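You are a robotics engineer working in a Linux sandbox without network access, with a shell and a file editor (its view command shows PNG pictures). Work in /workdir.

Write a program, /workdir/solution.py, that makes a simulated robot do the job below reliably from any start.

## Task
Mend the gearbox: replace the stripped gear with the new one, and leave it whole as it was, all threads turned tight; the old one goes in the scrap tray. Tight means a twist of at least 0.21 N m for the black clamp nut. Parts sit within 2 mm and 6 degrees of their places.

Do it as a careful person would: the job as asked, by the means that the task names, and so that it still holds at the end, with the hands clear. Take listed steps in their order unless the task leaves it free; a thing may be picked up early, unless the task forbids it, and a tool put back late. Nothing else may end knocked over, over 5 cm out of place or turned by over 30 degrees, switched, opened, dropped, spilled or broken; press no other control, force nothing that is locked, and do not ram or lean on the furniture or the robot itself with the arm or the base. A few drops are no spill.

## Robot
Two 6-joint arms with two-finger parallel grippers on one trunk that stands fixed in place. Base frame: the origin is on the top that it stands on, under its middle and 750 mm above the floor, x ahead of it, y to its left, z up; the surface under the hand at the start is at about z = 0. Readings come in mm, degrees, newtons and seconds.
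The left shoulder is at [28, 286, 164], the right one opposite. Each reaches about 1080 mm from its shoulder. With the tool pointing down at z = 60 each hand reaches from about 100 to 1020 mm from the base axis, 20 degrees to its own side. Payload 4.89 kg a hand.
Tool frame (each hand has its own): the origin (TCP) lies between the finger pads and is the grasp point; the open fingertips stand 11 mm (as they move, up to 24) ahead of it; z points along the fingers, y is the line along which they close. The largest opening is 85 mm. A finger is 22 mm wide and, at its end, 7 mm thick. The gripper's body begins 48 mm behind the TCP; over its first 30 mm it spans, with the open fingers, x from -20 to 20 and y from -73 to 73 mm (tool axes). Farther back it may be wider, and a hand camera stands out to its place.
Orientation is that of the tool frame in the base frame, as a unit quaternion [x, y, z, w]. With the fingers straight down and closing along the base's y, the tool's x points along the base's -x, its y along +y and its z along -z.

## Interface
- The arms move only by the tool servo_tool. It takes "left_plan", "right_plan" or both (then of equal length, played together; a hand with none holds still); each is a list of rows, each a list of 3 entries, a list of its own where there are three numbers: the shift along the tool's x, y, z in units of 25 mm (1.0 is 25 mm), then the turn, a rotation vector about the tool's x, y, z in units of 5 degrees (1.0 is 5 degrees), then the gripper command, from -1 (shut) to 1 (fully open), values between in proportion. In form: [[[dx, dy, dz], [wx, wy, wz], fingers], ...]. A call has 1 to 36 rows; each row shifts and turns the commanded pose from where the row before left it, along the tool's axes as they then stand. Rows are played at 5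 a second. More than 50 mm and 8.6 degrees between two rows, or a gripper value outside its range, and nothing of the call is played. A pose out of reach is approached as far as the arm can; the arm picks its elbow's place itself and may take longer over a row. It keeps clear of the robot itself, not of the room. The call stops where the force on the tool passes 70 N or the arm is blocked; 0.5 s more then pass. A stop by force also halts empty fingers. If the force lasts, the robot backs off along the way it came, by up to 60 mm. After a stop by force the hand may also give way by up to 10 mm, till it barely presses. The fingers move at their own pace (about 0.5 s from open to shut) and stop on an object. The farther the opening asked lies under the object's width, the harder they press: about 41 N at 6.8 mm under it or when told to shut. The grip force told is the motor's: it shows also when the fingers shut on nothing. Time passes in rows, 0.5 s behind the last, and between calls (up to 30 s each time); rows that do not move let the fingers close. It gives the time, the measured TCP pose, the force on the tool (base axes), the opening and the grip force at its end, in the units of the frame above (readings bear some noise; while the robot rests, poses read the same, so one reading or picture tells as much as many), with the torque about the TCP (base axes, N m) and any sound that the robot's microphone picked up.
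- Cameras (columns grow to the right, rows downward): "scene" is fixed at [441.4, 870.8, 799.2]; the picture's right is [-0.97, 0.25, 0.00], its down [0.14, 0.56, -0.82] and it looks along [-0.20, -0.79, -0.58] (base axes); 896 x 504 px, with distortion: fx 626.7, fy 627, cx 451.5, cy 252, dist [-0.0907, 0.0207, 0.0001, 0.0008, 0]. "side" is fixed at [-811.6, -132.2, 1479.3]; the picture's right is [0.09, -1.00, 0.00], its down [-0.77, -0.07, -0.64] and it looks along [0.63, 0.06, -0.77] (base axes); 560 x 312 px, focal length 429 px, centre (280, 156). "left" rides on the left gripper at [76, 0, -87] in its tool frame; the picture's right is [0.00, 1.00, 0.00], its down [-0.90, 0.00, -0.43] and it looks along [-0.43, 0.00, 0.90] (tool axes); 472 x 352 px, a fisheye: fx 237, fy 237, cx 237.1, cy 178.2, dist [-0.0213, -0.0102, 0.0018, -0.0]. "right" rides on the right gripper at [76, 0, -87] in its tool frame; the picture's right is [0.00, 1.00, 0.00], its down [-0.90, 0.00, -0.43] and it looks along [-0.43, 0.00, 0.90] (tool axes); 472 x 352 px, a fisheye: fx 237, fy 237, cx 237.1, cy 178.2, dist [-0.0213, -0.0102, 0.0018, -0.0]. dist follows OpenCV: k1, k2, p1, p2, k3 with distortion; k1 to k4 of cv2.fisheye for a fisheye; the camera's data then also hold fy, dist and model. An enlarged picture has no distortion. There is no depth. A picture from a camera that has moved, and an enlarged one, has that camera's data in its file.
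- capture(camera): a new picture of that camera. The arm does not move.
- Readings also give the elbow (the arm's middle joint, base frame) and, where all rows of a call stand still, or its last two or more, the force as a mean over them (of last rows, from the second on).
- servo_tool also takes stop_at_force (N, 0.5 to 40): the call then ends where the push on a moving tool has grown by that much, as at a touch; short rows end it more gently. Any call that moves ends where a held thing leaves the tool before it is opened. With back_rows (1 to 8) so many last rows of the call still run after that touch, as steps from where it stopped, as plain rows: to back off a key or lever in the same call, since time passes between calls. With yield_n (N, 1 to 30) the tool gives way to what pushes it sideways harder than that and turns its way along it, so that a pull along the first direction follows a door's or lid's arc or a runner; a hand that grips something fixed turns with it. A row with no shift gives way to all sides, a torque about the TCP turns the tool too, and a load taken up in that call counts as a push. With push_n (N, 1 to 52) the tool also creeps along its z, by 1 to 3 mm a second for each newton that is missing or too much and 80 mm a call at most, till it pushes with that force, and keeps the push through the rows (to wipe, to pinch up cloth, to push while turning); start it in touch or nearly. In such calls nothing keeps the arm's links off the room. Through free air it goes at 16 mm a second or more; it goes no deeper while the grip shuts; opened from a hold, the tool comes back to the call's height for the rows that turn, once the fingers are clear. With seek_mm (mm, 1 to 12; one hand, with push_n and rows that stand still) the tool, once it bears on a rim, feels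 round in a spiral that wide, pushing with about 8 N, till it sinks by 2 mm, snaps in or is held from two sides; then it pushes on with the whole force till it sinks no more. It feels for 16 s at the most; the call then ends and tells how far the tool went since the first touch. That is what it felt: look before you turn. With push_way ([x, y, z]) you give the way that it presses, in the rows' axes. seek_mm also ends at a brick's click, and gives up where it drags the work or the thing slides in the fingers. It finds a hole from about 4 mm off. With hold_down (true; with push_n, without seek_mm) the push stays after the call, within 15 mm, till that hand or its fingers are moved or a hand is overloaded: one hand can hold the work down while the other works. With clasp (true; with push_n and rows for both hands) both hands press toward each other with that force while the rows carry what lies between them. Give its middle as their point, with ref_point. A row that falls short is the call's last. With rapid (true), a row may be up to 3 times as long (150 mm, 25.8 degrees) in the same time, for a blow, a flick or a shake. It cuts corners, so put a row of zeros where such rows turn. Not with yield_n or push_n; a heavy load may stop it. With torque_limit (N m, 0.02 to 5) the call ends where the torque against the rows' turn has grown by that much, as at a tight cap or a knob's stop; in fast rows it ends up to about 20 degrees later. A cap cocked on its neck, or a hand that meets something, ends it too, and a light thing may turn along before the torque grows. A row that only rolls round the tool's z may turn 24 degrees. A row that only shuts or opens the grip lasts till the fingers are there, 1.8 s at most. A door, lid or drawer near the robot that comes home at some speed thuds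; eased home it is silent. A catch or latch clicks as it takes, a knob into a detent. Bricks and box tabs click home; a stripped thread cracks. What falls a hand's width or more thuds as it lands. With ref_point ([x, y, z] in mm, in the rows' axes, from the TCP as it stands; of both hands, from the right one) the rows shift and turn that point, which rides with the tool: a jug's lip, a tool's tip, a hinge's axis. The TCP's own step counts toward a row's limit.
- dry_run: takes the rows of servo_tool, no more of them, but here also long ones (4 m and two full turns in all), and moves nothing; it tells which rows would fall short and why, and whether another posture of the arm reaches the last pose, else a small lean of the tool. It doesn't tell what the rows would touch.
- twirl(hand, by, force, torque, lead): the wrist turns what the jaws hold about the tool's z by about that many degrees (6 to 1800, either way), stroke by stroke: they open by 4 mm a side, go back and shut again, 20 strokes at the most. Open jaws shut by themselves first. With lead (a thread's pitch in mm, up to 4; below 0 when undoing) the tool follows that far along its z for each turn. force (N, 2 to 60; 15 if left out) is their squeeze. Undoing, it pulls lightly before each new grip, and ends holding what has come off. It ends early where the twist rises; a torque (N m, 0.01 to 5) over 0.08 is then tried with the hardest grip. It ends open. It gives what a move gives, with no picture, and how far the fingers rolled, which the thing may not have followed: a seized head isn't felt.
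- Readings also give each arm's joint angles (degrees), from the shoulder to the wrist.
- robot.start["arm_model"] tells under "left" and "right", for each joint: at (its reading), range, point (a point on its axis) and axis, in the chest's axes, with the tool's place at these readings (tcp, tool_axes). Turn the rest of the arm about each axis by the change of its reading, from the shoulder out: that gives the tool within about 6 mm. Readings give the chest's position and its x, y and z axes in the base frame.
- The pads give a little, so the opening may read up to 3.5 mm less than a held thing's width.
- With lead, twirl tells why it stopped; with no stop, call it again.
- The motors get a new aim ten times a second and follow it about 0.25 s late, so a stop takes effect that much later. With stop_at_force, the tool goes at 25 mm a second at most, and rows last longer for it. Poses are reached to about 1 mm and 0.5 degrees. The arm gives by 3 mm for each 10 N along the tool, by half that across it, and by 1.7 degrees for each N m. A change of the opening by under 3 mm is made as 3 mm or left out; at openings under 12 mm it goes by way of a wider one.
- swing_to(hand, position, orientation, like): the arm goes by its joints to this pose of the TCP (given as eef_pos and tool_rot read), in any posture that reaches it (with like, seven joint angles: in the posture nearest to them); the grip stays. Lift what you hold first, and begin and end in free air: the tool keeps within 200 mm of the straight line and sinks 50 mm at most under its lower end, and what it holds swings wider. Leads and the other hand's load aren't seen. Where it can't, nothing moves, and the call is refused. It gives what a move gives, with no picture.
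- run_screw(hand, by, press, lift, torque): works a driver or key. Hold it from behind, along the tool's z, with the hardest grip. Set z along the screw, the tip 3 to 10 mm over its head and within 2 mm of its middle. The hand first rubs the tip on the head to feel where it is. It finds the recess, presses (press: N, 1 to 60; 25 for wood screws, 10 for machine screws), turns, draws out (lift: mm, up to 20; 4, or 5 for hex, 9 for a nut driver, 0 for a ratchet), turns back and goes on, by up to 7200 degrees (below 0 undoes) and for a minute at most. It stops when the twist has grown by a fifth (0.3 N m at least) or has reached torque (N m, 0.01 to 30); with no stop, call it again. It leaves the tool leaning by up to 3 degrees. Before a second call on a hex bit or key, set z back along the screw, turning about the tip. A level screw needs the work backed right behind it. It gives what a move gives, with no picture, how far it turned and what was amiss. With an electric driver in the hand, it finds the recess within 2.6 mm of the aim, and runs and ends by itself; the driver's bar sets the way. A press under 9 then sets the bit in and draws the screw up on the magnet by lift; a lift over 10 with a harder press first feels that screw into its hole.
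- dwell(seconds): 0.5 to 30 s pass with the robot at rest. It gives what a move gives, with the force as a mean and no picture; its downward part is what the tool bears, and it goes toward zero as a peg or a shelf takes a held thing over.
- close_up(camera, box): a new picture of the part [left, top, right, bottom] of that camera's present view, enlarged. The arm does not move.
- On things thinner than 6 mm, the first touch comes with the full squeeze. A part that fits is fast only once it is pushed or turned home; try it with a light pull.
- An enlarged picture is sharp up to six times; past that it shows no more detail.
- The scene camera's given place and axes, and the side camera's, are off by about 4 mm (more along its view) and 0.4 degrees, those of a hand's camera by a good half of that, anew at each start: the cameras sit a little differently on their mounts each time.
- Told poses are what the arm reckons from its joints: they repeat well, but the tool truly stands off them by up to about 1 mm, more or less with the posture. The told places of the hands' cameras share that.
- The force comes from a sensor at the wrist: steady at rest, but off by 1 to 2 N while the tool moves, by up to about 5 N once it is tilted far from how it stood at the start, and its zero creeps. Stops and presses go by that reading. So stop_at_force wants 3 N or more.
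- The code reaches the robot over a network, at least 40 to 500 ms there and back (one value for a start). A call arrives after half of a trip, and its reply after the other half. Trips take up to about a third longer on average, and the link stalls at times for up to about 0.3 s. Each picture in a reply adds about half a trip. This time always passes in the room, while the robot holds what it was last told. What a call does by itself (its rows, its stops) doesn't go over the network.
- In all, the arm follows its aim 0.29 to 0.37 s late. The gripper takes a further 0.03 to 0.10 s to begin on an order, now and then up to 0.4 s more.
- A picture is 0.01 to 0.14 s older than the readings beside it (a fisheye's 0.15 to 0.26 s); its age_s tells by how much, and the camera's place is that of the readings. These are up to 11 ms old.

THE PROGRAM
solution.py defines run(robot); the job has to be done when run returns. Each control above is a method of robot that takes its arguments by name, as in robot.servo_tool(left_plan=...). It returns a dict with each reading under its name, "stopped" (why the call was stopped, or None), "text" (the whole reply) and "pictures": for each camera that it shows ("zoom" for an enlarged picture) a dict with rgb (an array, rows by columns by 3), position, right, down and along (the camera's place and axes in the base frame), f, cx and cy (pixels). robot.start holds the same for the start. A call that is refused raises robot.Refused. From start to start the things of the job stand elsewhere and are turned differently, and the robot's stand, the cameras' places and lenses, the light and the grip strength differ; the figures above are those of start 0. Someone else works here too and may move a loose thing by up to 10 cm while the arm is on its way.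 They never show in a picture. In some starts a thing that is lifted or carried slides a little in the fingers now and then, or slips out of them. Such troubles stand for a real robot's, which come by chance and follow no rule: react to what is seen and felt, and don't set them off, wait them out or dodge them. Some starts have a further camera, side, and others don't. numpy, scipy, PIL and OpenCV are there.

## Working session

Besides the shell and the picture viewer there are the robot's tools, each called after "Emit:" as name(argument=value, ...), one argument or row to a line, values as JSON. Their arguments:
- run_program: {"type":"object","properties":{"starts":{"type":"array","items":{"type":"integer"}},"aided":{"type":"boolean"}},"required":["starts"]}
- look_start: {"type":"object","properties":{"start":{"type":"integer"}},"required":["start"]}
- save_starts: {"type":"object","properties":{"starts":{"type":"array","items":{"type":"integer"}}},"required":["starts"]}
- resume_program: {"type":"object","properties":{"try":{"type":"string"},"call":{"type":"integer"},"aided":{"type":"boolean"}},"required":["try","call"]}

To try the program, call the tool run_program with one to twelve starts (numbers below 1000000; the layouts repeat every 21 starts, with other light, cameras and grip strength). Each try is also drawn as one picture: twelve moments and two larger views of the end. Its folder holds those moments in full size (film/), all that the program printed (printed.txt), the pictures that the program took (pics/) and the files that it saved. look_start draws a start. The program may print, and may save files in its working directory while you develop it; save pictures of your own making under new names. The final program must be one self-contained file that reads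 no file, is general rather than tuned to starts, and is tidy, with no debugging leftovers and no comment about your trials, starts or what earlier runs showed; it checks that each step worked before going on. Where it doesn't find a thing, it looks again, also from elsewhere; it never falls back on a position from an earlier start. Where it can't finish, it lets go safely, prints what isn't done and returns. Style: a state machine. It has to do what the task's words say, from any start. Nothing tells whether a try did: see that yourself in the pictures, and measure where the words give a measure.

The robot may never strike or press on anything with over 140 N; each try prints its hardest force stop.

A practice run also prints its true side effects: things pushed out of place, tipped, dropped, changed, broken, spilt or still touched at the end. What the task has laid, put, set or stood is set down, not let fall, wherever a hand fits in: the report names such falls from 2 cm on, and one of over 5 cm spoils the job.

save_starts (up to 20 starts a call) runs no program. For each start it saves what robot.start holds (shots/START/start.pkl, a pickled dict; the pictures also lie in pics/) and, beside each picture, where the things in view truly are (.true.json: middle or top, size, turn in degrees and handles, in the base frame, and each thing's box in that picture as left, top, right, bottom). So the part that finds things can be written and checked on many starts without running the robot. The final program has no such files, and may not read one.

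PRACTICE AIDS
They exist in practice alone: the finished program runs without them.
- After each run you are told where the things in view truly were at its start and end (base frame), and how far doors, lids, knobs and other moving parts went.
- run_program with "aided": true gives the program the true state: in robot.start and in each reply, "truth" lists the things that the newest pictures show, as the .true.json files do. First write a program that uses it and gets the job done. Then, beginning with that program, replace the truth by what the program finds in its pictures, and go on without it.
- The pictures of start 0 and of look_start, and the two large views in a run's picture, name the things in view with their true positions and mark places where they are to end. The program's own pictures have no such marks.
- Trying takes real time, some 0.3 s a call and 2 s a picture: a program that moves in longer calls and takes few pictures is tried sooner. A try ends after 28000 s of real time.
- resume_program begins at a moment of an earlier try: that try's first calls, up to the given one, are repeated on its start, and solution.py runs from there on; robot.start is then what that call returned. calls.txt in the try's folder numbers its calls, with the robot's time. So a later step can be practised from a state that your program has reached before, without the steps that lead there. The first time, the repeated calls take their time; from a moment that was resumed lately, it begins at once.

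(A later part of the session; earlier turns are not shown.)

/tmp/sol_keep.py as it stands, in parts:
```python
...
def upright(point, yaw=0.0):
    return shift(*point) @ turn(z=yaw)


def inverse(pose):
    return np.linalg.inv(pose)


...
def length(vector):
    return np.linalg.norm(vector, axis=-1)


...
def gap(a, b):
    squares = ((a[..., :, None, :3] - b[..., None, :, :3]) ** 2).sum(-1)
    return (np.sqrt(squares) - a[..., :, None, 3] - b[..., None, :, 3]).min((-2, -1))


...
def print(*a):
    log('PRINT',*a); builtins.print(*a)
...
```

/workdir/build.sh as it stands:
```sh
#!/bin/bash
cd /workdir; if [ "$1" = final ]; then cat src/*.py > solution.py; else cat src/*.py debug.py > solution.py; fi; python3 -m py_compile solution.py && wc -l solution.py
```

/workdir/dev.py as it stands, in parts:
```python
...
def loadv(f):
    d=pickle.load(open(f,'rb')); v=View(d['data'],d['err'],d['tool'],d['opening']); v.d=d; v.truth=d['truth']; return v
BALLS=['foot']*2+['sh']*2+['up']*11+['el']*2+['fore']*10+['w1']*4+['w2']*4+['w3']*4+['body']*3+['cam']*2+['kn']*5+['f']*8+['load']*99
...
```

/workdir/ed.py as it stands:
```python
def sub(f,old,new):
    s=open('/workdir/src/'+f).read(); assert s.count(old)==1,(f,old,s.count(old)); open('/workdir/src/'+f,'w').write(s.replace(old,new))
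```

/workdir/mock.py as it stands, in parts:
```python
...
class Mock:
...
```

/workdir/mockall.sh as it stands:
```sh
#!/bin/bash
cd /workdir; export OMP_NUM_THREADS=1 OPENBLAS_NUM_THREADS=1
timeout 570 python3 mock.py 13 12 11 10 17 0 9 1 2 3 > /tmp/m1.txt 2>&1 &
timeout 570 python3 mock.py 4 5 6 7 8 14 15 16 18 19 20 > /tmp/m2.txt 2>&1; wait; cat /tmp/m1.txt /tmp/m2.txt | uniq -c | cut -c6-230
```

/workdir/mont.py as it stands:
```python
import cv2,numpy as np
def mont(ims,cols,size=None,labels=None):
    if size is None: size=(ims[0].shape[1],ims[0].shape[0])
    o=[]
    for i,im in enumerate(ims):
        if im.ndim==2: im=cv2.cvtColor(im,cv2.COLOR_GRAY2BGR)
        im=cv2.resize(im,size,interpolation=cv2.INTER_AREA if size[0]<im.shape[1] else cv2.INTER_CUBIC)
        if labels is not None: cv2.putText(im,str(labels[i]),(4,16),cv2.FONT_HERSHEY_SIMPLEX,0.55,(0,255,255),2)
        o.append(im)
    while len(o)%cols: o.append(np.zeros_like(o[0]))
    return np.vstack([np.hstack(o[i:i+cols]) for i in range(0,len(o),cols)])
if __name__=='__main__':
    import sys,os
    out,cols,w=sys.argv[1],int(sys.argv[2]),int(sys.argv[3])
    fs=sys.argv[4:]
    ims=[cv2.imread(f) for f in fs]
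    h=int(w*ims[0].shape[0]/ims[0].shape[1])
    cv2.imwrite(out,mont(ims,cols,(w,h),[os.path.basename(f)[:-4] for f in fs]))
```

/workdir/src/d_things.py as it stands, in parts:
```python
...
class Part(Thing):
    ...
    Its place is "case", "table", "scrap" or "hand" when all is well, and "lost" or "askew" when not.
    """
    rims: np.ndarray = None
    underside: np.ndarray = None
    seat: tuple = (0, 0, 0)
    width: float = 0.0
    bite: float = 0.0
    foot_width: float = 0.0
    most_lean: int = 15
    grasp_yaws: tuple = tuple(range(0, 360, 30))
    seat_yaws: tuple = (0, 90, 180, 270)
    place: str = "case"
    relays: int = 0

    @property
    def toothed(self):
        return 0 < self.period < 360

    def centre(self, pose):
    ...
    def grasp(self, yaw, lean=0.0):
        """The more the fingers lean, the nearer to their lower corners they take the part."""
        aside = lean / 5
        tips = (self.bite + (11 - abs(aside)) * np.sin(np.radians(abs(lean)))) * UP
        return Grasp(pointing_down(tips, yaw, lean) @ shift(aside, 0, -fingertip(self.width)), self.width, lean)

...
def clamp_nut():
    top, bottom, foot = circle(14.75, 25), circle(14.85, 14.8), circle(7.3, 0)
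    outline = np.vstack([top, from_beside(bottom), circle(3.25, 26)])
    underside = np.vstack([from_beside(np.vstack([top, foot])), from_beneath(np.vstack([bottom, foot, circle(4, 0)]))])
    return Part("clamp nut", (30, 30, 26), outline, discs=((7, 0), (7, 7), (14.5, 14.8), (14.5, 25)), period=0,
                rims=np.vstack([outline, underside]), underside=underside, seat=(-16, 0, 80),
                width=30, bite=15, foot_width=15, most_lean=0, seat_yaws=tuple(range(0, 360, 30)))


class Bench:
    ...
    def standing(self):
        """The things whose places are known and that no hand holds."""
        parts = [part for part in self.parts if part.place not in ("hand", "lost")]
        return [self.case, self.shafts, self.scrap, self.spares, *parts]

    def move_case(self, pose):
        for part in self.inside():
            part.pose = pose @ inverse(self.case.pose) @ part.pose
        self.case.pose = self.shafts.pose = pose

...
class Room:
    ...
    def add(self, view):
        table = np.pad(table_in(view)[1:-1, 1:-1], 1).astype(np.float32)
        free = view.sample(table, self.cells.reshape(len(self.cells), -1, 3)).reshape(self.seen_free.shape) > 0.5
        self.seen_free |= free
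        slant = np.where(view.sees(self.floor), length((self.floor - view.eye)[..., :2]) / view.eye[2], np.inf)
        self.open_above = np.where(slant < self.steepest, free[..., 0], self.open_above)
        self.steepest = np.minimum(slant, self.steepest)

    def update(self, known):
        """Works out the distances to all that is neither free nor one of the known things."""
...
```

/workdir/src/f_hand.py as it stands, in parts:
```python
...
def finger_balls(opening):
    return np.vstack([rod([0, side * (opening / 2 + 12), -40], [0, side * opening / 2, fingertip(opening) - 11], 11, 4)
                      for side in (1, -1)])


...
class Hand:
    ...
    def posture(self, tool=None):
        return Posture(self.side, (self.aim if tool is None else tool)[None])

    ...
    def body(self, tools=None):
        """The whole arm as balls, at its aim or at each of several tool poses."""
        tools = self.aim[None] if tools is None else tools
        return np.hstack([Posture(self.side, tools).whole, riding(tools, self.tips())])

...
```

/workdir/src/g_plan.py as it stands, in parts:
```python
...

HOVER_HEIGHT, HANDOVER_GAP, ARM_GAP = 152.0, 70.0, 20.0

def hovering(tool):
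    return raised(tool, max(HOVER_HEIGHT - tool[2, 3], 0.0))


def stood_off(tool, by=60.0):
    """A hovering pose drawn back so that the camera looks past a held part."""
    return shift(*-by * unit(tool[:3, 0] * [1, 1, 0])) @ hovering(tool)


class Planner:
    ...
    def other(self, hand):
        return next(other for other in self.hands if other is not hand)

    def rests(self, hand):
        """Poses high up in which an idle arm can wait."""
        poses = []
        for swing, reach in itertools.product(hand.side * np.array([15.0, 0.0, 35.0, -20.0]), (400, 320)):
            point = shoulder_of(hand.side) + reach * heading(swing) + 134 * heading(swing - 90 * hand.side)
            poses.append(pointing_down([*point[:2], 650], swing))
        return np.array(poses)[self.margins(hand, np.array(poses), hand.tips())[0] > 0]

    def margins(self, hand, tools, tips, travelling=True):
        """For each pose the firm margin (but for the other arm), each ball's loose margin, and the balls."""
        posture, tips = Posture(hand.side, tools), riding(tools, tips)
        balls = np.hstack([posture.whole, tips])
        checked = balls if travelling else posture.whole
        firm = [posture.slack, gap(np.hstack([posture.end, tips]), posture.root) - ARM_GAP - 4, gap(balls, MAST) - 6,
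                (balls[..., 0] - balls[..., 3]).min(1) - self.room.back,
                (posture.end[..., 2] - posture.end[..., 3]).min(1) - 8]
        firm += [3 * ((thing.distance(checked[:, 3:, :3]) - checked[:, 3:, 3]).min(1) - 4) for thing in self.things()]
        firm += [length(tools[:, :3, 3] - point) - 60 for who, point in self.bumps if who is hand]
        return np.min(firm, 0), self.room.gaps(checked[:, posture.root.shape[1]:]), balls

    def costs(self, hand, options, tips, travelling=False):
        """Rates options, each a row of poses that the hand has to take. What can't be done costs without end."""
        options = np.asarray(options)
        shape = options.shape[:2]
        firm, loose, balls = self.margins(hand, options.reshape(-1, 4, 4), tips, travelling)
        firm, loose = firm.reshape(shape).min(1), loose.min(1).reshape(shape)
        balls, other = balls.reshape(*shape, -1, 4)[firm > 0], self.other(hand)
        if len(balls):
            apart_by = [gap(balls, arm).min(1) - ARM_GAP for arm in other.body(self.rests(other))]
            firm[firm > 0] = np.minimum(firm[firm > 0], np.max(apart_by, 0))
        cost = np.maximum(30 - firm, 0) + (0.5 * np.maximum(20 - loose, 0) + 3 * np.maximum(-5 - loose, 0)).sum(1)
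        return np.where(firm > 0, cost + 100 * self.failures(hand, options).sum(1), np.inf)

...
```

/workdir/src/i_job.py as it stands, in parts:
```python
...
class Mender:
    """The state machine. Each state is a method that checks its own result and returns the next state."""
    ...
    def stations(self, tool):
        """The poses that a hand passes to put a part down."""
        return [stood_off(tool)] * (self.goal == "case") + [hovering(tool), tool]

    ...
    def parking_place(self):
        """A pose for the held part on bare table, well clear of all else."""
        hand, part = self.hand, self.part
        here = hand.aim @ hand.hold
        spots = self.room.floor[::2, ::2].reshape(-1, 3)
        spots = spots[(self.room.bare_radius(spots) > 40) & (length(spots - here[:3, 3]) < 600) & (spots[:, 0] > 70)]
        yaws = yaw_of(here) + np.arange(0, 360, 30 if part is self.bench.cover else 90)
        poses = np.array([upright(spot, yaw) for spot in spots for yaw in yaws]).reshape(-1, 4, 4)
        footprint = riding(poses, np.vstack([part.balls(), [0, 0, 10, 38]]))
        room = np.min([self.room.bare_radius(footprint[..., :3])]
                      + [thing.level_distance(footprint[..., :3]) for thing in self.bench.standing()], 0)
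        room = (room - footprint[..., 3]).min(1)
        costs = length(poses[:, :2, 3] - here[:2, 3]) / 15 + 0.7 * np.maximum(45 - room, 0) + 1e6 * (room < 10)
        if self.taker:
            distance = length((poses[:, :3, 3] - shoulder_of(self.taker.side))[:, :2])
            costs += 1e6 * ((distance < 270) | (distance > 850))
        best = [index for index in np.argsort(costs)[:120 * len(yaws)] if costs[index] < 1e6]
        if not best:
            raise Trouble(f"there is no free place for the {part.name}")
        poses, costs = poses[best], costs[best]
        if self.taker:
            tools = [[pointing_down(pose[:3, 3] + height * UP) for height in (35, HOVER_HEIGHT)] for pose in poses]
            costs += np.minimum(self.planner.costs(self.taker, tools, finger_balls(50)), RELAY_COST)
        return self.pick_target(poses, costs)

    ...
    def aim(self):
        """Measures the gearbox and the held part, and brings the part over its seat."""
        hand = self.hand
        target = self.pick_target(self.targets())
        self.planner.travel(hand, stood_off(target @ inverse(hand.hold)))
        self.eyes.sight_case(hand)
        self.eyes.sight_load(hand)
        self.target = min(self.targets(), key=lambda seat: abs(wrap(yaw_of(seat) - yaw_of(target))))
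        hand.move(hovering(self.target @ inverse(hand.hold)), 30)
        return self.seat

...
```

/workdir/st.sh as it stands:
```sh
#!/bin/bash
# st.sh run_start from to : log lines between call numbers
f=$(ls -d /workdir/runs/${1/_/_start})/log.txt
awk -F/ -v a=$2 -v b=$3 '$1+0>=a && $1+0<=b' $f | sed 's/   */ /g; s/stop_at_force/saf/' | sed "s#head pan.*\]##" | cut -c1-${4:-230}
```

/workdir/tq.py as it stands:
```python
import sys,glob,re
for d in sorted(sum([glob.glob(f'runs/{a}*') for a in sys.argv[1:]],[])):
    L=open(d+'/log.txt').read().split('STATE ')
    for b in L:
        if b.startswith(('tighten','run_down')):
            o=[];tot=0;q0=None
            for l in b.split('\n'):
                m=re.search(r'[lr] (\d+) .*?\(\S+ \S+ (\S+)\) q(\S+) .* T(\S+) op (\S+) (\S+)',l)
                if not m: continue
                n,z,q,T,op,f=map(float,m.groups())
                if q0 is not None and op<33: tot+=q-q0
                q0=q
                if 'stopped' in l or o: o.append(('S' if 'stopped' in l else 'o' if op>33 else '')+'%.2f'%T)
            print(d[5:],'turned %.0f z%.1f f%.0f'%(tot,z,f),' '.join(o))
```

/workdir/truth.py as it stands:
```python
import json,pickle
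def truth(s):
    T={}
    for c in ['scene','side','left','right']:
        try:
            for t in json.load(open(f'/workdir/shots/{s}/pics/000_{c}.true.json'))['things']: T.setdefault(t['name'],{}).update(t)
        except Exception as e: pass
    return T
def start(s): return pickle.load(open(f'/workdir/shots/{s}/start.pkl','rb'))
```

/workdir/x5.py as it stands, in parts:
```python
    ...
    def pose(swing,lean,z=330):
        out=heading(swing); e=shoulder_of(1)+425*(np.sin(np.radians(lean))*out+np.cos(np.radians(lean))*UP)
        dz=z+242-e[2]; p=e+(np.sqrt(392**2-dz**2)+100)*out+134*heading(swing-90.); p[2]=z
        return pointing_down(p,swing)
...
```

```bash
cd /workdir && cat > t21.py <<'E'
from dev import *
from mock import *
n=int(sys.argv[1])
r=Mock(n); m=r.m=Mender(r); T=r.T; b=m.bench
P=lambda k,z=0,c='centre':upright([*T[k][c][:2],z],T[k]['yaw'])
for f in glob.glob(f'/workdir/overviews/{n%21}/*.pkl'): m.room.add(loadv(f))
b.move_case(P('gearbox case')); b.scrap.pose=P('gears scrap',0,'top'); b.spares.pose=P('new gear'); m.planner.things=b.standing; m.room.update(b.standing())
pl=m.planner
for part in (b.nut,):
  for hand in m.hands:
    o=pl.other(hand); rests=o.body(pl.rests(o))
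    for yaw in range(0,360,30):
        tool=part.pose@part.grasp(yaw).tool; s=''
        for t in (stood_off(tool),hovering(tool),tool):
            firm,loose,balls=pl.margins(hand,t[None],finger_balls(44),False)
            g=[gap(balls,a)[0] for a in rests]; a=rests[np.argmax(g)]
            D=length(balls[0,:,None,:3]-a[None,:,:3])-balls[0,:,None,3]-a[None,:,3]; i,j=np.unravel_index(D.argmin(),D.shape)
            s+=' | firm %4.0f slack %4.0f loose %4.0f other %3.0f %s-%s'%(firm[0],hand.posture(t).slack[0],loose.min(),max(g),BALLS[i],BALLS[j])
        print(part.name,hand.name,yaw,s)
E
export OMP_NUM_THREADS=1; (LEAF=10 python3 mock.py 15 > /tmp/m1.txt & python3 t21.py 12 | grep right; wait);  cat /tmp/m1.txt | cut -c1-220
```

```text
clamp nut right 0  | firm  -39 slack  -39 loose  -25 other  28 kn-sh | firm   17 slack   17 loose   12 other  16 kn-sh | firm   26 slack   26 loose   15 other   6 kn-sh
clamp nut right 30  | firm  -23 slack  -23 loose  -35 other  -2 kn-sh | firm   17 slack   17 loose   20 other  25 kn-sh | firm   26 slack   26 loose   20 other  16 kn-sh
clamp nut right 60  | firm   -1 slack    2 loose  -15 other  -6 kn-sh | firm   17 slack   17 loose   28 other  47 kn-sh | firm   26 slack   26 loose   28 other  39 body-sh
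clamp nut right 90  | firm   16 slack   32 loose  -22 other   0 body-sh | firm   17 slack   17 loose   28 other  51 body-sh | firm   26 slack   26 loose   28 other  39 body-sh
clamp nut right 120  | firm   36 slack   59 loose  -13 other  -8 kn-sh | firm   17 slack   17 loose   28 other  44 kn-sh | firm   26 slack   26 loose   28 other  36 kn-sh
clamp nut right 150  | firm  -30 slack  -30 loose  -10 other   0 kn-sh | firm  -31 slack  -31 loose   15 other  23 kn-sh | firm  -31 slack  -31 loose   24 other  14 kn-sh
clamp nut right 180  | firm   62 slack   72 loose    9 other  32 kn-sh | firm   17 slack   17 loose   12 other  16 kn-sh | firm   26 slack   26 loose   15 other   6 kn-sh
clamp nut right 210  | firm   55 slack   55 loose   19 other  70 kn-sh | firm   17 slack   17 loose   20 other  25 kn-sh | firm   26 slack   26 loose   20 other  16 kn-sh
clamp nut right 240  | firm   28 slack   28 loose   29 other  64 cam-sh | firm   17 slack   17 loose   -2 other  28 cam-sh | firm   26 slack   26 loose   -2 other   8 cam-sh
clamp nut right 270  | firm   -2 slack   -2 loose   16 other  62 cam-sh | firm   17 slack   17 loose  -17 other  16 cam-sh | firm   26 slack   26 loose  -11 other  -7 cam-sh
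clamp nut right 300  | firm  -27 slack  -27 loose   -1 other  65 cam-sh | firm   17 slack   17 loose   -2 other  31 cam-sh | firm   26 slack   26 loose   -2 other  12 cam-sh
clamp nut right 330  | firm  -40 slack  -40 loose  -13 other  66 kn-sh | firm   17 slack   17 loose   15 other  23 kn-sh | firm   26 slack   26 loose   21 other  14 kn-sh
LEAF left 8 cam [390. 320. 167.  19.] room 6.0 (390.00 400.00 68.50) yaw -90.00 tilt 180.00 ['set_down', 'move', 'go', 'follow']
LEAF left 8 cam [390. 320. 167.  19.] room 6.0 (390.00 400.00 68.50) yaw -90.00 tilt 180.00 ['set_down', 'move', 'go', 'follow']
LEAF left 7 cam [390. 320. 163.  19.] room 5.0 (390.00 400.00 64.21) yaw -90.00 tilt 180.00 ['set_down', 'feel', 'follow']
LEAF left 5 cam [390. 320. 159.  19.] room 4.0 (390.00 400.00 59.93) yaw -90.00 tilt 180.00 ['set_down', 'feel', 'follow']
LEAF left 4 cam [390. 320. 155.  19.] room 2.0 (390.00 400.00 55.64) yaw -90.00 tilt 180.00 ['set_down', 'feel', 'follow']
LEAF left 4 cam [390. 320. 150.  19.] room 1.0 (390.00 400.00 51.36) yaw -90.00 tilt 180.00 ['set_down', 'feel', 'follow']
LEAF left 3 cam [390. 320. 146.  19.] room -0.0 (390.00 400.00 47.07) yaw -90.00 tilt 180.00 ['set_down', 'feel', 'follow']
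LEAF left 1 cam [390. 320. 142.  19.] room -1.0 (390.00 400.00 42.79) yaw -90.00 tilt 180.00 ['set_down', 'feel', 'follow']
LEAF left 1 cam [390. 320. 137.  19.] room -2.0 (390.00 400.00 38.50) yaw -90.00 tilt 180.00 ['set_down', 'feel', 'follow']
LEAF left 1 cam [390. 320. 137.  19.] room -2.0 (390.00 400.00 38.50) yaw -90.00 tilt 180.00 ['set_down', 'feel', 'follow']
LEAF left 2 cam [390. 320. 136.  19.] room -2.0 (390.00 400.00 36.62) yaw -90.00 tilt 180.00 ['set_down', 'feel', 'follow']
LEAF left 2 cam [390. 320. 134.  19.] room -2.0 (390.00 400.00 34.75) yaw -90.00 tilt 180.00 ['set_down', 'feel', 'follow']
LEAF left 1 cam [390. 320. 132.  19.] room -2.0 (390.00 400.00 32.87) yaw -90.00 tilt 180.00 ['set_down', 'feel', 'follow']
LEAF left 1 cam [390. 320. 130.  19.] room -2.0 (390.00 400.00 31.00) yaw -90.00 tilt 180.00 ['set_down', 'feel', 'follow']
LEAF left 1 cam [390. 320. 128.  19.] room -2.0 (390.00 400.00 29.12) yaw -90.00 tilt 180.00 ['set_down', 'feel', 'follow']
LEAF left 1 cam [390. 320. 128.  19.] room -2.0 (390.00 400.00 29.12) yaw -90.00 tilt 180.00 ['release', 'release', 'let_go', 'set_fingers', 'follow']
LEAF left 4 cam [390. 320. 153.  19.] room 2.0 (390.00 400.00 53.70) yaw -90.00 tilt 180.00 ['release', 'release', 'move', 'go', 'follow']
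LEAF left 9 cam [390. 320. 172.  19.] room 7.0 (390.00 400.00 72.87) yaw -90.00 tilt 180.00 ['take', 'move', 'go', 'follow']
LEAF left 2 cam [390. 320. 145.  19.] room -0.0 (390.00 400.00 46.50) yaw -90.00 tilt 180.00 ['take', 'move', 'go', 'follow']
LEAF left 2 cam [390. 320. 145.  19.] room -0.0 (390.00 400.00 46.50) yaw -90.00 tilt 180.00 ['take', 'move', 'go', 'follow']
LEAF left 1 cam [390. 320. 141.  19.] room -1.0 (390.00 400.00 42.00) yaw -90.00 tilt 180.00 ['take', 'feel', 'follow']
LEAF left 1 cam [390. 320. 136.  19.] room -2.0 (390.00 400.00 37.50) yaw -90.00 tilt 180.00 ['take', 'feel', 'follow']
LEAF left 1 cam [390. 320. 132.  19.] room -2.0 (390.00 400.00 33.00) yaw -90.00 tilt 180.00 ['take', 'feel', 'follow']
LEAF left 1 cam [390. 320. 127.  19.] room -2.0 (390.00 400.00 28.50) yaw -90.00 tilt 180.00 ['take', 'feel', 'follow']
LEAF left 1 cam [390. 320. 127.  19.] room -2.0 (390.00 400.00 28.50) yaw -90.00 tilt 180.00 ['take', 'feel', 'follow']
LEAF left 1 cam [390. 320. 127.  19.] room -2.0 (390.00 400.00 28.50) yaw -90.00 tilt 180.00 ['take', 'grip', 'set_fingers', 'follow']
LEAF left 4 cam [390. 320. 152.  19.] room 1.0 (390.00 400.00 53.20) yaw -90.00 tilt 180.00 ['lift', 'move', 'go', 'follow']
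15 OK t465 n217 cpu35 -190.0 1 22 78 20 15 cla:r>(390,-220) cov:l>(390,400) out:l>(230,60) str:l>s new:r15>c out:l>c cov:l>c cla:r>c
```

```bash
cd /workdir && python3 - <<'E'
from ed import sub
sub('g_plan.py','152.0, 70.0, 20.0','152.0, 70.0, 15.0')
sub('g_plan.py','- ARM_GAP - 4,','- ARM_GAP - 8,')
sub('g_plan.py','3 * np.maximum(-5 - loose, 0)','2 * np.maximum(5 - loose, 0)')
sub('g_plan.py','def stood_off(tool, by=60.0):','def stood_off(tool, by):')
sub('i_job.py','[stood_off(tool)] *','[stood_off(tool, self.part.stand_off)] *')
sub('i_job.py','stood_off(target @ inverse(hand.hold)))','stood_off(target @ inverse(hand.hold), self.part.stand_off))')
sub('i_job.py','/ 15 + 0.7 * np.maximum(45 - room, 0)','/ 35 + 0.4 * np.maximum(45 - room, 0)')
sub('d_things.py','''    most_lean: int = 15
''','''    most_lean: int = 15
    stand_off: float = 60.0
''')
sub('d_things.py','''width=30, bite=15, foot_width=15, most_lean=0, seat_yaws''','''width=30, bite=15, foot_width=15, most_lean=0, stand_off=0, seat_yaws''')
E
./mockall.sh
```

```text
 1 13 OK t484 n222 cpu40 -190.0 13 17 50 77 15 cla:l>(350,-80) cov:l>(430,-40) out:l>(550,-40) str:l>(250,40) str:r>s new:l>c out:l>c cov:l>c cla:l>c
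 1 12 OK t599 n326 cpu37 -360.0 50 14 74 34 4 cla:r>(230,280) cov:r15>(250,120) out:r15>(290,220) str:r>(270,-60) str:l45>s new:l15>(290,-120) new:r15>c out:r15>c cov:r15>c cla:r>c
 2 set_down: the right arm found no free way
 1 11 OK t490 n244 cpu42 -190.0 37 16 169 55 22 cla:l>(190,-20) cov:l>(530,200) out:l>(250,-220) str:l>s new:r>(230,40) new:l15>c out:l>c cov:l>c cla:l>c
 1 10 OK t486 n221 cpu42 -190.0 34 17 61 87 7 cla:l>(550,0) cov:l>(550,120) out:l>(250,-160) str:l>(250,120) str:r15>s new:l>c out:l>c cov:l>c cla:l>c
 1 17 OK t390 n174 cpu19 -110.0 14 259 143 158 15 cla:l>(510,20) cov:l>(550,-80) out:l>(570,80) str:l15>s new:r15>c out:l>c cov:l>c cla:l>c
 1 0 OK t449 n229 cpu22 -190.0 57 25 153 33 15 cla:r>(290,60) cov:r>(390,340) out:r>(270,-20) str:l15>s new:r>c out:r>c cov:r>c cla:r>c
 1 9 OK t442 n225 cpu23 -190.0 37 21 132 37 15 cla:r>(290,-100) cov:r>(270,380) out:r>(270,0) str:l>s new:r>c out:r>c cov:r>c cla:r>c
 1 1 OK t426 n175 cpu28 -190.0 27 27 94 72 15 cla:r>(390,-240) cov:r>(250,-100) out:r>(390,-320) str:l>s new:r>c out:r>c cov:r>c cla:r>c
 1 2 OK t406 n176 cpu23 -190.0 37 23 90 56 15 cla:r>(290,-140) cov:r>(390,-320) out:r>(250,380) str:l>s new:r>c out:r>c cov:r>c cla:r>c
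 1 3 OK t453 n228 cpu19 -190.0 33 16 122 48 15 cla:l>(250,-220) cov:l>(410,260) out:l>(270,0) str:l>s new:r>c out:l>c cov:l>c cla:l>c
 1 4 OK t435 n217 cpu17 -190.0 25 24 116 46 15 cla:r>(270,140) cov:r>(290,-120) out:r>(190,180) str:l>s new:r>c out:r>c cov:r>c cla:r>c
 1 5 OK t401 n176 cpu27 -190.0 30 28 141 34 15 cla:r>(350,300) cov:r>(350,220) out:r>(250,320) str:l>s new:r>c out:r>c cov:r>c cla:r>c
 1 6 OK t457 n231 cpu21 -190.0 59 16 114 25 15 cla:r>(270,400) cov:r>(350,380) out:r>(250,-100) str:l>s new:r15>c out:r>c cov:r15>c cla:r>c
 1 7 OK t399 n177 cpu24 -190.0 53 19 115 66 15 cla:l>(270,-20) cov:l>(390,240) out:l>(190,20) str:l15>s new:r15>c out:l>c cov:l>c cla:l>c
 1 8 OK t414 n180 cpu28 -190.0 34 21 126 77 15 cla:l>(210,0) cov:l>(450,220) out:l>(310,-20) str:l15>s new:r15>c out:l>c cov:l>c cla:l>c
 1 14 OK t430 n211 cpu25 -190.0 40 18 101 36 15 cla:r>(330,-100) cov:r>(390,-280) out:r>(270,140) str:l>s new:r>c out:r>c cov:r>c cla:r>c
 1 15 OK t445 n215 cpu19 -190.0 29 22 125 20 3 cla:r>(390,-220) cov:l>(330,-420) out:l>(230,60) str:l>s new:r15>c out:l>c cov:l>c cla:r>c
 1 16 OK t404 n177 cpu16 -190.0 42 20 119 74 15 cla:r>(290,-120) cov:r>(290,200) out:r>(330,400) str:l>s new:r>c out:r>c cov:r>c cla:r>c
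 1 18 OK t449 n220 cpu23 -190.0 49 23 129 67 15 cla:r>(310,-120) cov:r>(430,-260) out:r>(310,-20) str:l>s new:r>c out:r>c cov:r>c cla:r>c
 1 19 OK t399 n178 cpu17 -190.0 20 15 104 36 15 cla:r>(270,380) cov:r>(290,-140) out:r>(210,420) str:l>s new:r>c out:r15>c cov:r>c cla:r>c
 1 20 OK t452 n198 cpu24 -190.0 43 19 105 42 15 cla:r>(370,-240) cov:r>(410,-320) out:r>(130,-40) str:l>s new:r>c out:r>c cov:r>c cla:r>c
```

```bash
cd /workdir && python3 tq.py 018; for s in 58 60 61; do echo == $s; grep -v "     loc\|settle" runs/018_start$s/log.txt | grep "find\|calibrate\|sight_case\|sight_load\|sink\|DRY\|leant\|END" | cut -c1-150; done
```

```text
018_start58 turned 2012 z118.2 f36 S-0.07
018_start58 turned 27 z118.4 f36 
018_start60 turned 2142 z118.3 f37 S-0.15
018_start60 turned 27 z118.4 f38 
018_start61 turned 2078 z117.9 f44 S-0.17
018_start61 turned 15 z118.9 f44 
== 58
26/46   find new gear True (216.0 321.1 4.0) y112.1 t0.0 err (1.0 0.1 0.1) y0 truetilt 0
30/51   find gearbox True (198.7 55.2 0.0) y-69.3 t0.0 err (0.7 0.2 -0.0) y-0 truetilt 0
43/87   calibrate right None (0.24 -1.40 3.93) (-0.05 -0.12 -0.10) err (0.1 -0.4 -0.0) y-0 truetilt 0
44/87   sight_case None (197.7 54.7 0.0) y-69.0 t0.0 err (-0.3 -0.3 -0.0) y-0 truetilt 0
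85/184   sight_load True hold (-1.2 0.6 38.6) (268.6 -98.9 113.8) y46.6 t0.5 err (-0.4 0.0 -0.2) y0 truetilt 1
95/202   sight_case None (197.8 53.9 0.0) y-68.8 t0.0 err (-0.2 -0.1 -0.0) y0 truetilt 0
103/220   sight_load True hold (1.3 0.7 28.7) (289.4 198.9 123.9) y-159.0 t0.1 err (0.3 -0.6 -0.1) y-0 truetilt 0
113/241   sight_case None (197.6 53.8 0.0) y-69.0 t0.0 err (-0.4 -0.2 -0.0) y0 truetilt 0
121/257   sight_load True hold (0.6 -0.6 37.1) (369.6 379.6 115.3) y-158.6 t0.5 err (-0.3 -0.5 -0.2) y0 truetilt 0
143/309   calibrate left None (-0.58 1.10 3.11) (-0.22 -0.11 -0.08) err (0.3 0.3 0.0) y-0 truetilt 0
144/309   sight_case None (198.2 54.2 0.0) y-69.2 t0.0 err (0.2 0.2 0.0) y-0 truetilt 0
155/330   sight_load True hold (0.3 0.7 34.6) (221.4 -283.7 117.6) y-35.4 t0.5 err (0.4 0.2 0.7) y-0 truetilt 0
177/370   sight_case None (197.7 54.1 0.0) y-68.9 t0.0 err (-0.3 0.1 0.0) y0 truetilt 0
178/370   sight_load True hold (0.1 0.2 34.6) (158.4 117.6 118.9) y110.8 t0.5 err (0.4 -0.3 -0.0) y-0 truetilt 0
182/383   sink height 0.2
186/388   sight_case None (197.8 54.0 0.0) y-68.9 t0.0 err (-0.2 -0.0 0.0) y0 truetilt 0
201/422   sight_case None (198.6 54.6 0.0) y-69.2 t0.0 err (0.6 0.6 0.0) y-0 truetilt 0
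202/422   sight_load True hold (0.6 0.4 37.5) (255.8 -13.5 113.9) y-158.9 t0.2 err (0.8 0.5 0.4) y0 truetilt 0
208/436   sink height -0.0
212/441   sight_case None (198.6 54.5 0.0) y-69.0 t0.0 err (0.6 0.5 0.0) y-0 truetilt 0
227/473   sight_case None (197.9 54.0 0.0) y-69.0 t0.0 err (-0.1 0.0 0.0) y0 truetilt 0
228/473   sight_load True hold (0.2 -0.4 28.5) (265.9 45.5 123.2) y-69.1 t0.6 err (0.4 -0.6 0.1) y-0 truetilt 0
231/485   sink height 0.5
235/490   sight_case None (197.4 54.1 0.0) y-68.7 t0.0 err (-0.6 0.1 0.0) y0 truetilt 0
247/509   sight_case None (197.9 54.6 0.0) y-68.8 t0.0 err (-0.1 0.6 0.0) y0 truetilt 0
248/509   sight_load True hold (-1.2 -0.0 39.4) (229.0 116.6 112.4) y81.3 t0.2 err (0.0 -0.4 -0.6) y0 truetilt 0
252/518   sink height 5.8
302/627   sight_case None (197.8 54.0 0.0) y-68.9 t0.0 err (-0.2 0.0 0.0) y0 truetilt 0
305/637 END
== 60
24/37   find new gear True (237.7 218.6 4.0) y113.5 t0.0 err (0.7 1.6 0.1) y1 truetilt 0
28/41   find gearbox True (173.8 8.3 0.0) y-84.6 t0.0 err (-0.2 0.3 0.0) y-1 truetilt 0
41/71   calibrate right None (-0.81 1.63 2.48) (-0.07 0.06 0.03) err (1.6 0.2 0.0) y-0 truetilt 0
42/71   sight_case None (175.8 8.3 0.0) y-84.6 t0.0 err (1.8 0.3 0.0) y-1 truetilt 0
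121/209   sight_load True hold (-0.2 -0.8 37.9) (310.6 -118.1 114.2) y-14.0 t0.1 err (1.6 -0.1 -0.8) y0 truetilt 0
131/224   sight_case None (170.7 5.5 0.0) y-81.5 t0.0 err (1.7 0.5 0.0) y1 truetilt 0
139/241   sight_load True hold (-1.1 -0.7 28.6) (431.3 -279.3 123.4) y158.9 t0.4 err (1.2 -0.8 0.2) y1 truetilt 0
149/260   sight_case None (170.5 5.6 0.0) y-81.6 t0.0 err (1.5 0.6 0.0) y0 truetilt 0
158/276   sight_load True hold (-0.4 -0.7 37.3) (310.7 -19.2 114.8) y-171.0 t0.3 err (1.7 -0.3 -0.7) y-0 truetilt 0
180/318   calibrate left None (0.40 0.67 -0.19) (-0.18 -0.06 -0.03) err (0.2 0.6 0.0) y0 truetilt 0
181/318   sight_case None (169.0 5.5 0.0) y-81.6 t0.0 err (0.0 0.5 0.0) y0 truetilt 0
191/334   sight_load True hold (0.4 0.1 33.8) (231.1 -298.2 117.9) y-84.1 t0.3 err (0.1 0.7 -0.0) y-0 truetilt 0
215/373   sight_case None (170.8 6.0 0.0) y-81.4 t0.0 err (1.8 1.0 0.0) y1 truetilt 0
216/373   sight_load True hold (-0.9 -1.1 34.3) (174.1 81.0 118.1) y98.5 t0.3 err (2.1 0.0 0.2) y0 truetilt 0
222/387   sink height 0.1
226/391   sight_case None (170.2 5.6 0.0) y-81.6 t0.0 err (1.2 0.6 0.0) y0 truetilt 0
239/407   sight_case None (170.8 5.5 0.0) y-81.5 t0.0 err (1.8 0.5 0.0) y0 truetilt 0
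240/407   sight_load True hold (-0.6 -0.6 37.5) (221.8 10.7 114.7) y-171.5 t0.0 err (1.8 -0.4 0.2) y1 truetilt 0
244/417   sink height -0.1
248/421   sight_case None (170.4 5.5 0.0) y-81.4 t0.0 err (1.4 0.5 0.0) y1 truetilt 0
260/443   sight_case None (170.7 5.6 0.0) y-81.6 t0.0 err (1.7 0.6 0.0) y0 truetilt 0
261/443   sight_load True hold (-0.6 -0.7 28.5) (222.4 10.6 123.0) y-81.4 t0.5 err (1.5 0.3 -0.0) y-0 truetilt 0
266/458   sink height 0.1
270/462   sight_case None (170.5 5.6 0.0) y-81.5 t0.0 err (1.5 0.6 0.0) y0 truetilt 0
282/478   sight_case None (170.6 6.0 0.0) y-81.5 t0.0 err (1.6 1.0 0.0) y1 truetilt 0
283/478   sight_load True hold (-0.4 -1.0 38.7) (190.4 77.1 113.0) y38.7 t0.3 err (1.4 0.1 -1.0) y-0 truetilt 1
288/487   sink height 5.6
358/606   sight_case None (170.0 5.0 0.0) y-81.3 t0.0 err (2.0 0.0 0.0) y-0 truetilt 0
361/616 END
== 61
24/36   find new gear True (202.4 228.1 4.0) y72.9 t0.0 err (-3.6 -0.9 0.1) y-0 truetilt 0
28/40   find gearbox True (193.6 2.2 0.0) y-107.3 t0.0 err (-3.4 -0.8 -0.0) y-0 truetilt 0
41/70   calibrate right None (3.07 1.54 0.43) (-0.04 -0.16 -0.08) err (-0.6 0.4 0.0) y-0 truetilt 0
42/70   sight_case None (196.3 3.4 0.0) y-107.0 t0.0 err (-0.7 0.4 0.0) y0 truetilt 0
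84/164   sight_load True hold (-0.9 0.1 39.0) (388.6 -199.3 114.4) y42.6 t0.3 err (-0.5 0.7 -0.6) y0 truetilt 0
94/177   sight_case None (195.6 3.5 0.0) y-106.8 t0.0 err (-0.4 0.5 0.0) y0 truetilt 0
103/196   sight_load True hold (-0.1 0.4 27.8) (470.0 -279.8 125.1) y133.1 t0.1 err (-0.1 -0.2 0.1) y0 truetilt 0
113/215   sight_case None (196.1 3.1 0.0) y-106.9 t0.0 err (0.1 0.1 0.0) y0 truetilt 0
123/231   sight_load True hold (-0.4 0.1 36.2) (288.9 -121.2 116.4) y-106.5 t0.4 err (-0.1 0.7 -0.1) y-0 truetilt 0
145/272   calibrate left None (-0.03 -3.57 1.98) (0.18 0.04 0.05) err (0.6 -0.5 0.0) y0 truetilt 0
146/272   sight_case None (196.7 2.6 0.0) y-106.7 t0.0 err (0.7 -0.4 0.0) y0 truetilt 0
157/289   sight_load True hold (0.5 0.4 35.1) (221.3 -296.3 118.2) y-146.8 t0.3 err (0.3 -0.4 0.3) y0 truetilt 0
179/325   sight_case None (196.0 3.5 0.0) y-106.8 t0.0 err (0.0 0.5 0.0) y0 truetilt 0
180/325   sight_load True hold (-0.7 0.7 34.7) (202.6 78.1 116.4) y73.4 t0.4 err (-0.4 0.1 -0.5) y0 truetilt 0
190/344   sink height 0.0
194/348   sight_case None (195.8 3.0 0.0) y-106.7 t0.0 err (-0.2 0.0 0.0) y0 truetilt 0
206/361   sight_case None (195.4 3.2 0.0) y-107.1 t0.0 err (-0.6 0.2 0.0) y-0 truetilt 0
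207/361   sight_load True hold (0.4 0.6 37.3) (172.5 31.3 114.8) y-107.0 t0.1 err (-0.5 0.3 -0.7) y-0 truetilt 0
212/372   sink height -0.3
216/376   sight_case None (196.0 3.1 0.0) y-107.0 t0.0 err (-0.0 0.1 0.0) y0 truetilt 0
229/401   sight_case None (195.9 3.1 0.0) y-107.0 t0.0 err (-0.1 0.1 0.0) y-0 truetilt 0
230/401   sight_load True hold (0.1 0.6 28.4) (244.7 -13.2 123.6) y-106.3 t0.8 err (-0.4 0.5 -0.2) y1 truetilt 0
238/418   sink height 0.3
242/422   sight_case None (195.7 2.9 0.0) y-107.0 t0.0 err (-0.3 -0.1 0.0) y0 truetilt 0
255/439   sight_case None (196.0 2.7 0.0) y-107.1 t0.0 err (0.0 -0.3 0.0) y-0 truetilt 0
256/439   sight_load True hold (-0.4 -0.4 39.0) (258.0 0.5 112.7) y102.9 t0.1 err (0.0 -0.5 -0.3) y-0 truetilt 0
264/452   sink height 6.0
309/540   sight_case None (195.5 2.7 0.0) y-107.1 t0.0 err (-0.5 0.7 0.0) y-0 truetilt 0
312/547 END
```

```bash
cd /workdir && ./st.sh 018_60 43 66 230 | grep -v " loc "; for s in 58 60 61; do awk '/STATE tighten/,/STATE release/' runs/018_start$s/log.txt | cut -c1-120; done
```

```text
43/71 sight clamp nut None (174.3 24.2 80.0) y-84.6 t0.0 err (1.3 0.2 0.0) y-0 truetilt 0
43/71 STATE take clamp nut table right cpu28
43/71 plan right lean 0 w 30 (174.3 24.2 118.5) y-114.6 t180.0 taker None
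44/74 r 2 (174.4 22.5 136.1) q-7 F (0.4 0.5 -0.1) T0.01 op 42.1 0.0
45/76 r 3 (174.6 25.0 138.3) q-7 F (0.0 0.0 0.9) T0.00 op 42.1 0.0
46/77 r 3 (174.0 23.5 136.9) q-7 F (-0.3 1.3 0.5) T0.00 op 42.1 0.2
47/78 r 3 (174.4 25.0 137.0) q-7 F (-0.1 0.8 0.5) T0.01 op 42.1 0.0
48/80 r 3 (173.8 23.4 138.1) q-7 F (0.2 0.7 0.5) T0.00 op 42.1 0.0
49/81 r 3 (174.4 24.6 138.0) q-7 F (-0.1 -0.2 0.0) T0.00 op 42.1 0.0
49/81 settle (0.06 0.40 0.53) (0.06 -0.10 -0.07)
50/83 r 5 {'saf': 6} (174.5 24.9 118.9) q-7 F (0.1 0.2 0.0) T0.00 op 42.1 0.0
51/85 r 1 (173.5 24.9 117.9) q-7 F (-2.4 3.2 0.4) T-0.02 op 29.6 38.1
51/85 STATE unscrew clamp nut table right cpu28
52/87 r 7 (172.4 23.1 118.5) q-167 F (-6.2 -3.3 1.3) T-0.02 op 29.6 38.1
53/88 r 5 {'saf': 3} (172.3 23.1 118.4) q-167 F (-5.2 -0.3 0.4) T0.03 op 29.6 37.7 stopped in row 4 (right hand): touch
54/90 r 1 (172.3 23.1 118.4) q-167 F (0.2 0.6 0.3) T0.00 op 38.5 0.1
55/93 r 9 (174.6 24.3 118.2) q30 F (-0.4 0.7 0.5) T0.00 op 38.5 0.1
56/94 r 3 (172.6 23.3 119.1) q30 F (-0.1 0.8 0.1) T0.00 op 38.5 0.1
56/94 settle (0.30 0.20 0.18) (-0.11 -0.03 -0.02)
57/95 r 1 (172.4 23.6 119.2) q30 F (-1.8 1.6 0.5) T0.01 op 29.9 38.0
58/98 r 9 (173.3 24.7 120.1) q-167 F (5.2 3.8 0.5) T-0.02 op 29.9 37.6
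59/99 r 5 {'saf': 3} (172.7 24.2 120.1) q-167 F (0.3 -0.9 1.4) T0.04 op 29.9 37.5 stopped in row 4 (right hand): touch
60/100 r 1 (172.5 22.7 120.0) q-167 F (-0.4 -0.1 0.2) T0.00 op 38.5 0.0
61/103 r 9 (172.6 22.8 119.9) q30 F (-0.3 -0.3 0.1) T-0.01 op 38.5 0.0
62/104 r 3 (173.0 24.3 119.0) q30 F (0.4 1.0 0.5) T0.00 op 38.5 0.0
62/104 settle (0.30 0.10 -0.47) (-0.00 0.00 -0.23)
63/106 r 1 (173.2 24.0 119.1) q30 F (1.6 -1.6 0.9) T0.01 op 29.9 37.7
64/108 r 9 (171.6 22.6 119.6) q-167 F (-3.2 -6.1 0.3) T-0.03 op 29.9 38.1
65/110 r 5 {'saf': 3} (171.7 22.6 119.6) q-168 F (-3.5 -3.2 1.7) T-0.02 op 29.9 37.9 stopped in row 3 (right hand): touch
66/111 r 1 (171.7 22.6 119.6) q-168 F (0.0 -0.1 0.3) T0.00 op 38.7 0.1
287/608 STATE tighten clamp nut case right cpu78
288/610     r 1  (192.4 69.3 118.2) q-160 F (-0.9 0.1 -0.2) T0.00 op 38.3 0.0
289/611     r 1  (192.4 69.3 118.2) q-160 F (-0.9 0.0 -0.2) T0.01 op 38.3 0.1
290/612     r 3  (192.3 69.3 118.1) q-159 F (-0.1 -0.3 -0.5) T0.02 op 38.3 0.0
290/612     settle (-0.10 0.00 -0.38) (0.03 0.25 -0.22)
291/614     r 1  (192.6 69.1 118.5) q-159 F (0.4 -2.1 0.0) T0.04 op 29.7 35.6
292/615     r 1  (192.6 69.1 118.5) q-155 F (-0.5 0.1 -0.1) T0.18 op 29.7 35.6
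293/616     r 1  (192.6 69.1 118.5) q-151 F (0.1 0.2 -0.2) T0.21 op 29.7 35.6
294/618     r 1  (192.6 69.1 118.5) q-147 F (0.3 -2.1 2.0) T0.23 op 29.7 35.9
295/619     r 1  (192.6 69.1 118.4) q-143 F (0.5 1.0 -0.2) T0.26 op 29.7 35.7
296/620     r 1  (192.7 69.1 118.4) q-139 F (0.5 -0.1 0.2) T0.32 op 29.7 35.8
297/622     r 1  (192.7 69.0 118.4) q-136 F (1.5 2.3 -0.5) T0.41 op 29.7 35.9
298/623     r 1  (192.7 69.0 118.4) q-132 F (0.8 0.9 0.4) T0.44 op 29.7 35.6
298/623 STATE release clamp nut case right cpu78
344/591 STATE tighten clamp nut case right cpu74
345/593     r 1  (166.8 20.4 118.3) q-115 F (0.3 0.4 0.7) T0.00 op 38.5 0.0
346/594     r 1  (166.8 20.4 118.3) q-115 F (0.3 0.3 0.8) T0.00 op 38.5 0.1
346/594     settle (0.00 0.00 -0.17) (0.23 0.10 -0.11)
347/595     r 1  (166.7 20.3 118.4) q-115 F (-0.4 0.1 1.6) T-0.01 op 29.9 37.8
348/596     r 1  (166.7 20.3 118.4) q-112 F (-0.5 0.4 1.0) T0.15 op 29.9 37.9
349/597     r 1  (166.6 20.3 118.4) q-108 F (0.7 0.6 0.4) T0.19 op 29.9 38.0
350/598     r 1  (166.6 20.3 118.4) q-104 F (0.2 1.3 -0.2) T0.28 op 29.9 37.7
351/599     r 1  (166.6 20.3 118.4) q-100 F (-0.3 -0.3 1.3) T0.28 op 29.9 37.6
352/600     r 1  (166.6 20.3 118.4) q-96 F (-0.4 -0.7 1.7) T0.27 op 29.6 37.8
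353/601     r 1  (166.5 20.4 118.4) q-92 F (0.8 0.1 1.1) T0.33 op 29.6 37.8
354/602     r 1  (166.4 20.5 118.4) q-88 F (0.6 0.2 1.8) T0.41 op 29.6 38.2
354/602 STATE release clamp nut case right cpu74
297/528 STATE tighten clamp nut case right cpu77
298/529     r 1  (201.1 18.0 117.8) q-94 F (0.4 -0.3 0.1) T0.00 op 38.4 0.0
299/530     r 1  (201.1 18.1 117.9) q-94 F (0.3 -0.3 0.2) T-0.02 op 38.4 0.0
300/532     r 3  (201.0 18.1 118.8) q-93 F (0.4 -0.2 -0.2) T-0.02 op 38.4 0.1
300/532     settle (0.00 0.10 0.33) (-0.14 -0.08 -0.00)
301/533     r 1  (200.9 17.9 118.9) q-93 F (-0.3 -1.1 0.5) T0.00 op 29.3 43.4
302/534     r 1  (200.8 17.9 118.9) q-90 F (0.5 -0.7 0.8) T0.19 op 29.3 43.6
303/535     r 1  (200.8 17.9 118.9) q-86 F (0.7 0.1 -0.1) T0.22 op 29.3 44.4
304/536     r 1  (200.9 17.9 118.9) q-82 F (-0.1 -1.0 1.0) T0.29 op 29.3 43.9
305/537     r 1  (200.9 17.9 118.9) q-78 F (0.2 -0.7 0.9) T0.39 op 29.3 43.5
305/537 STATE release clamp nut case right cpu77
```

```bash
cd /workdir; ./build.sh
```

```text
1962 solution.py
```

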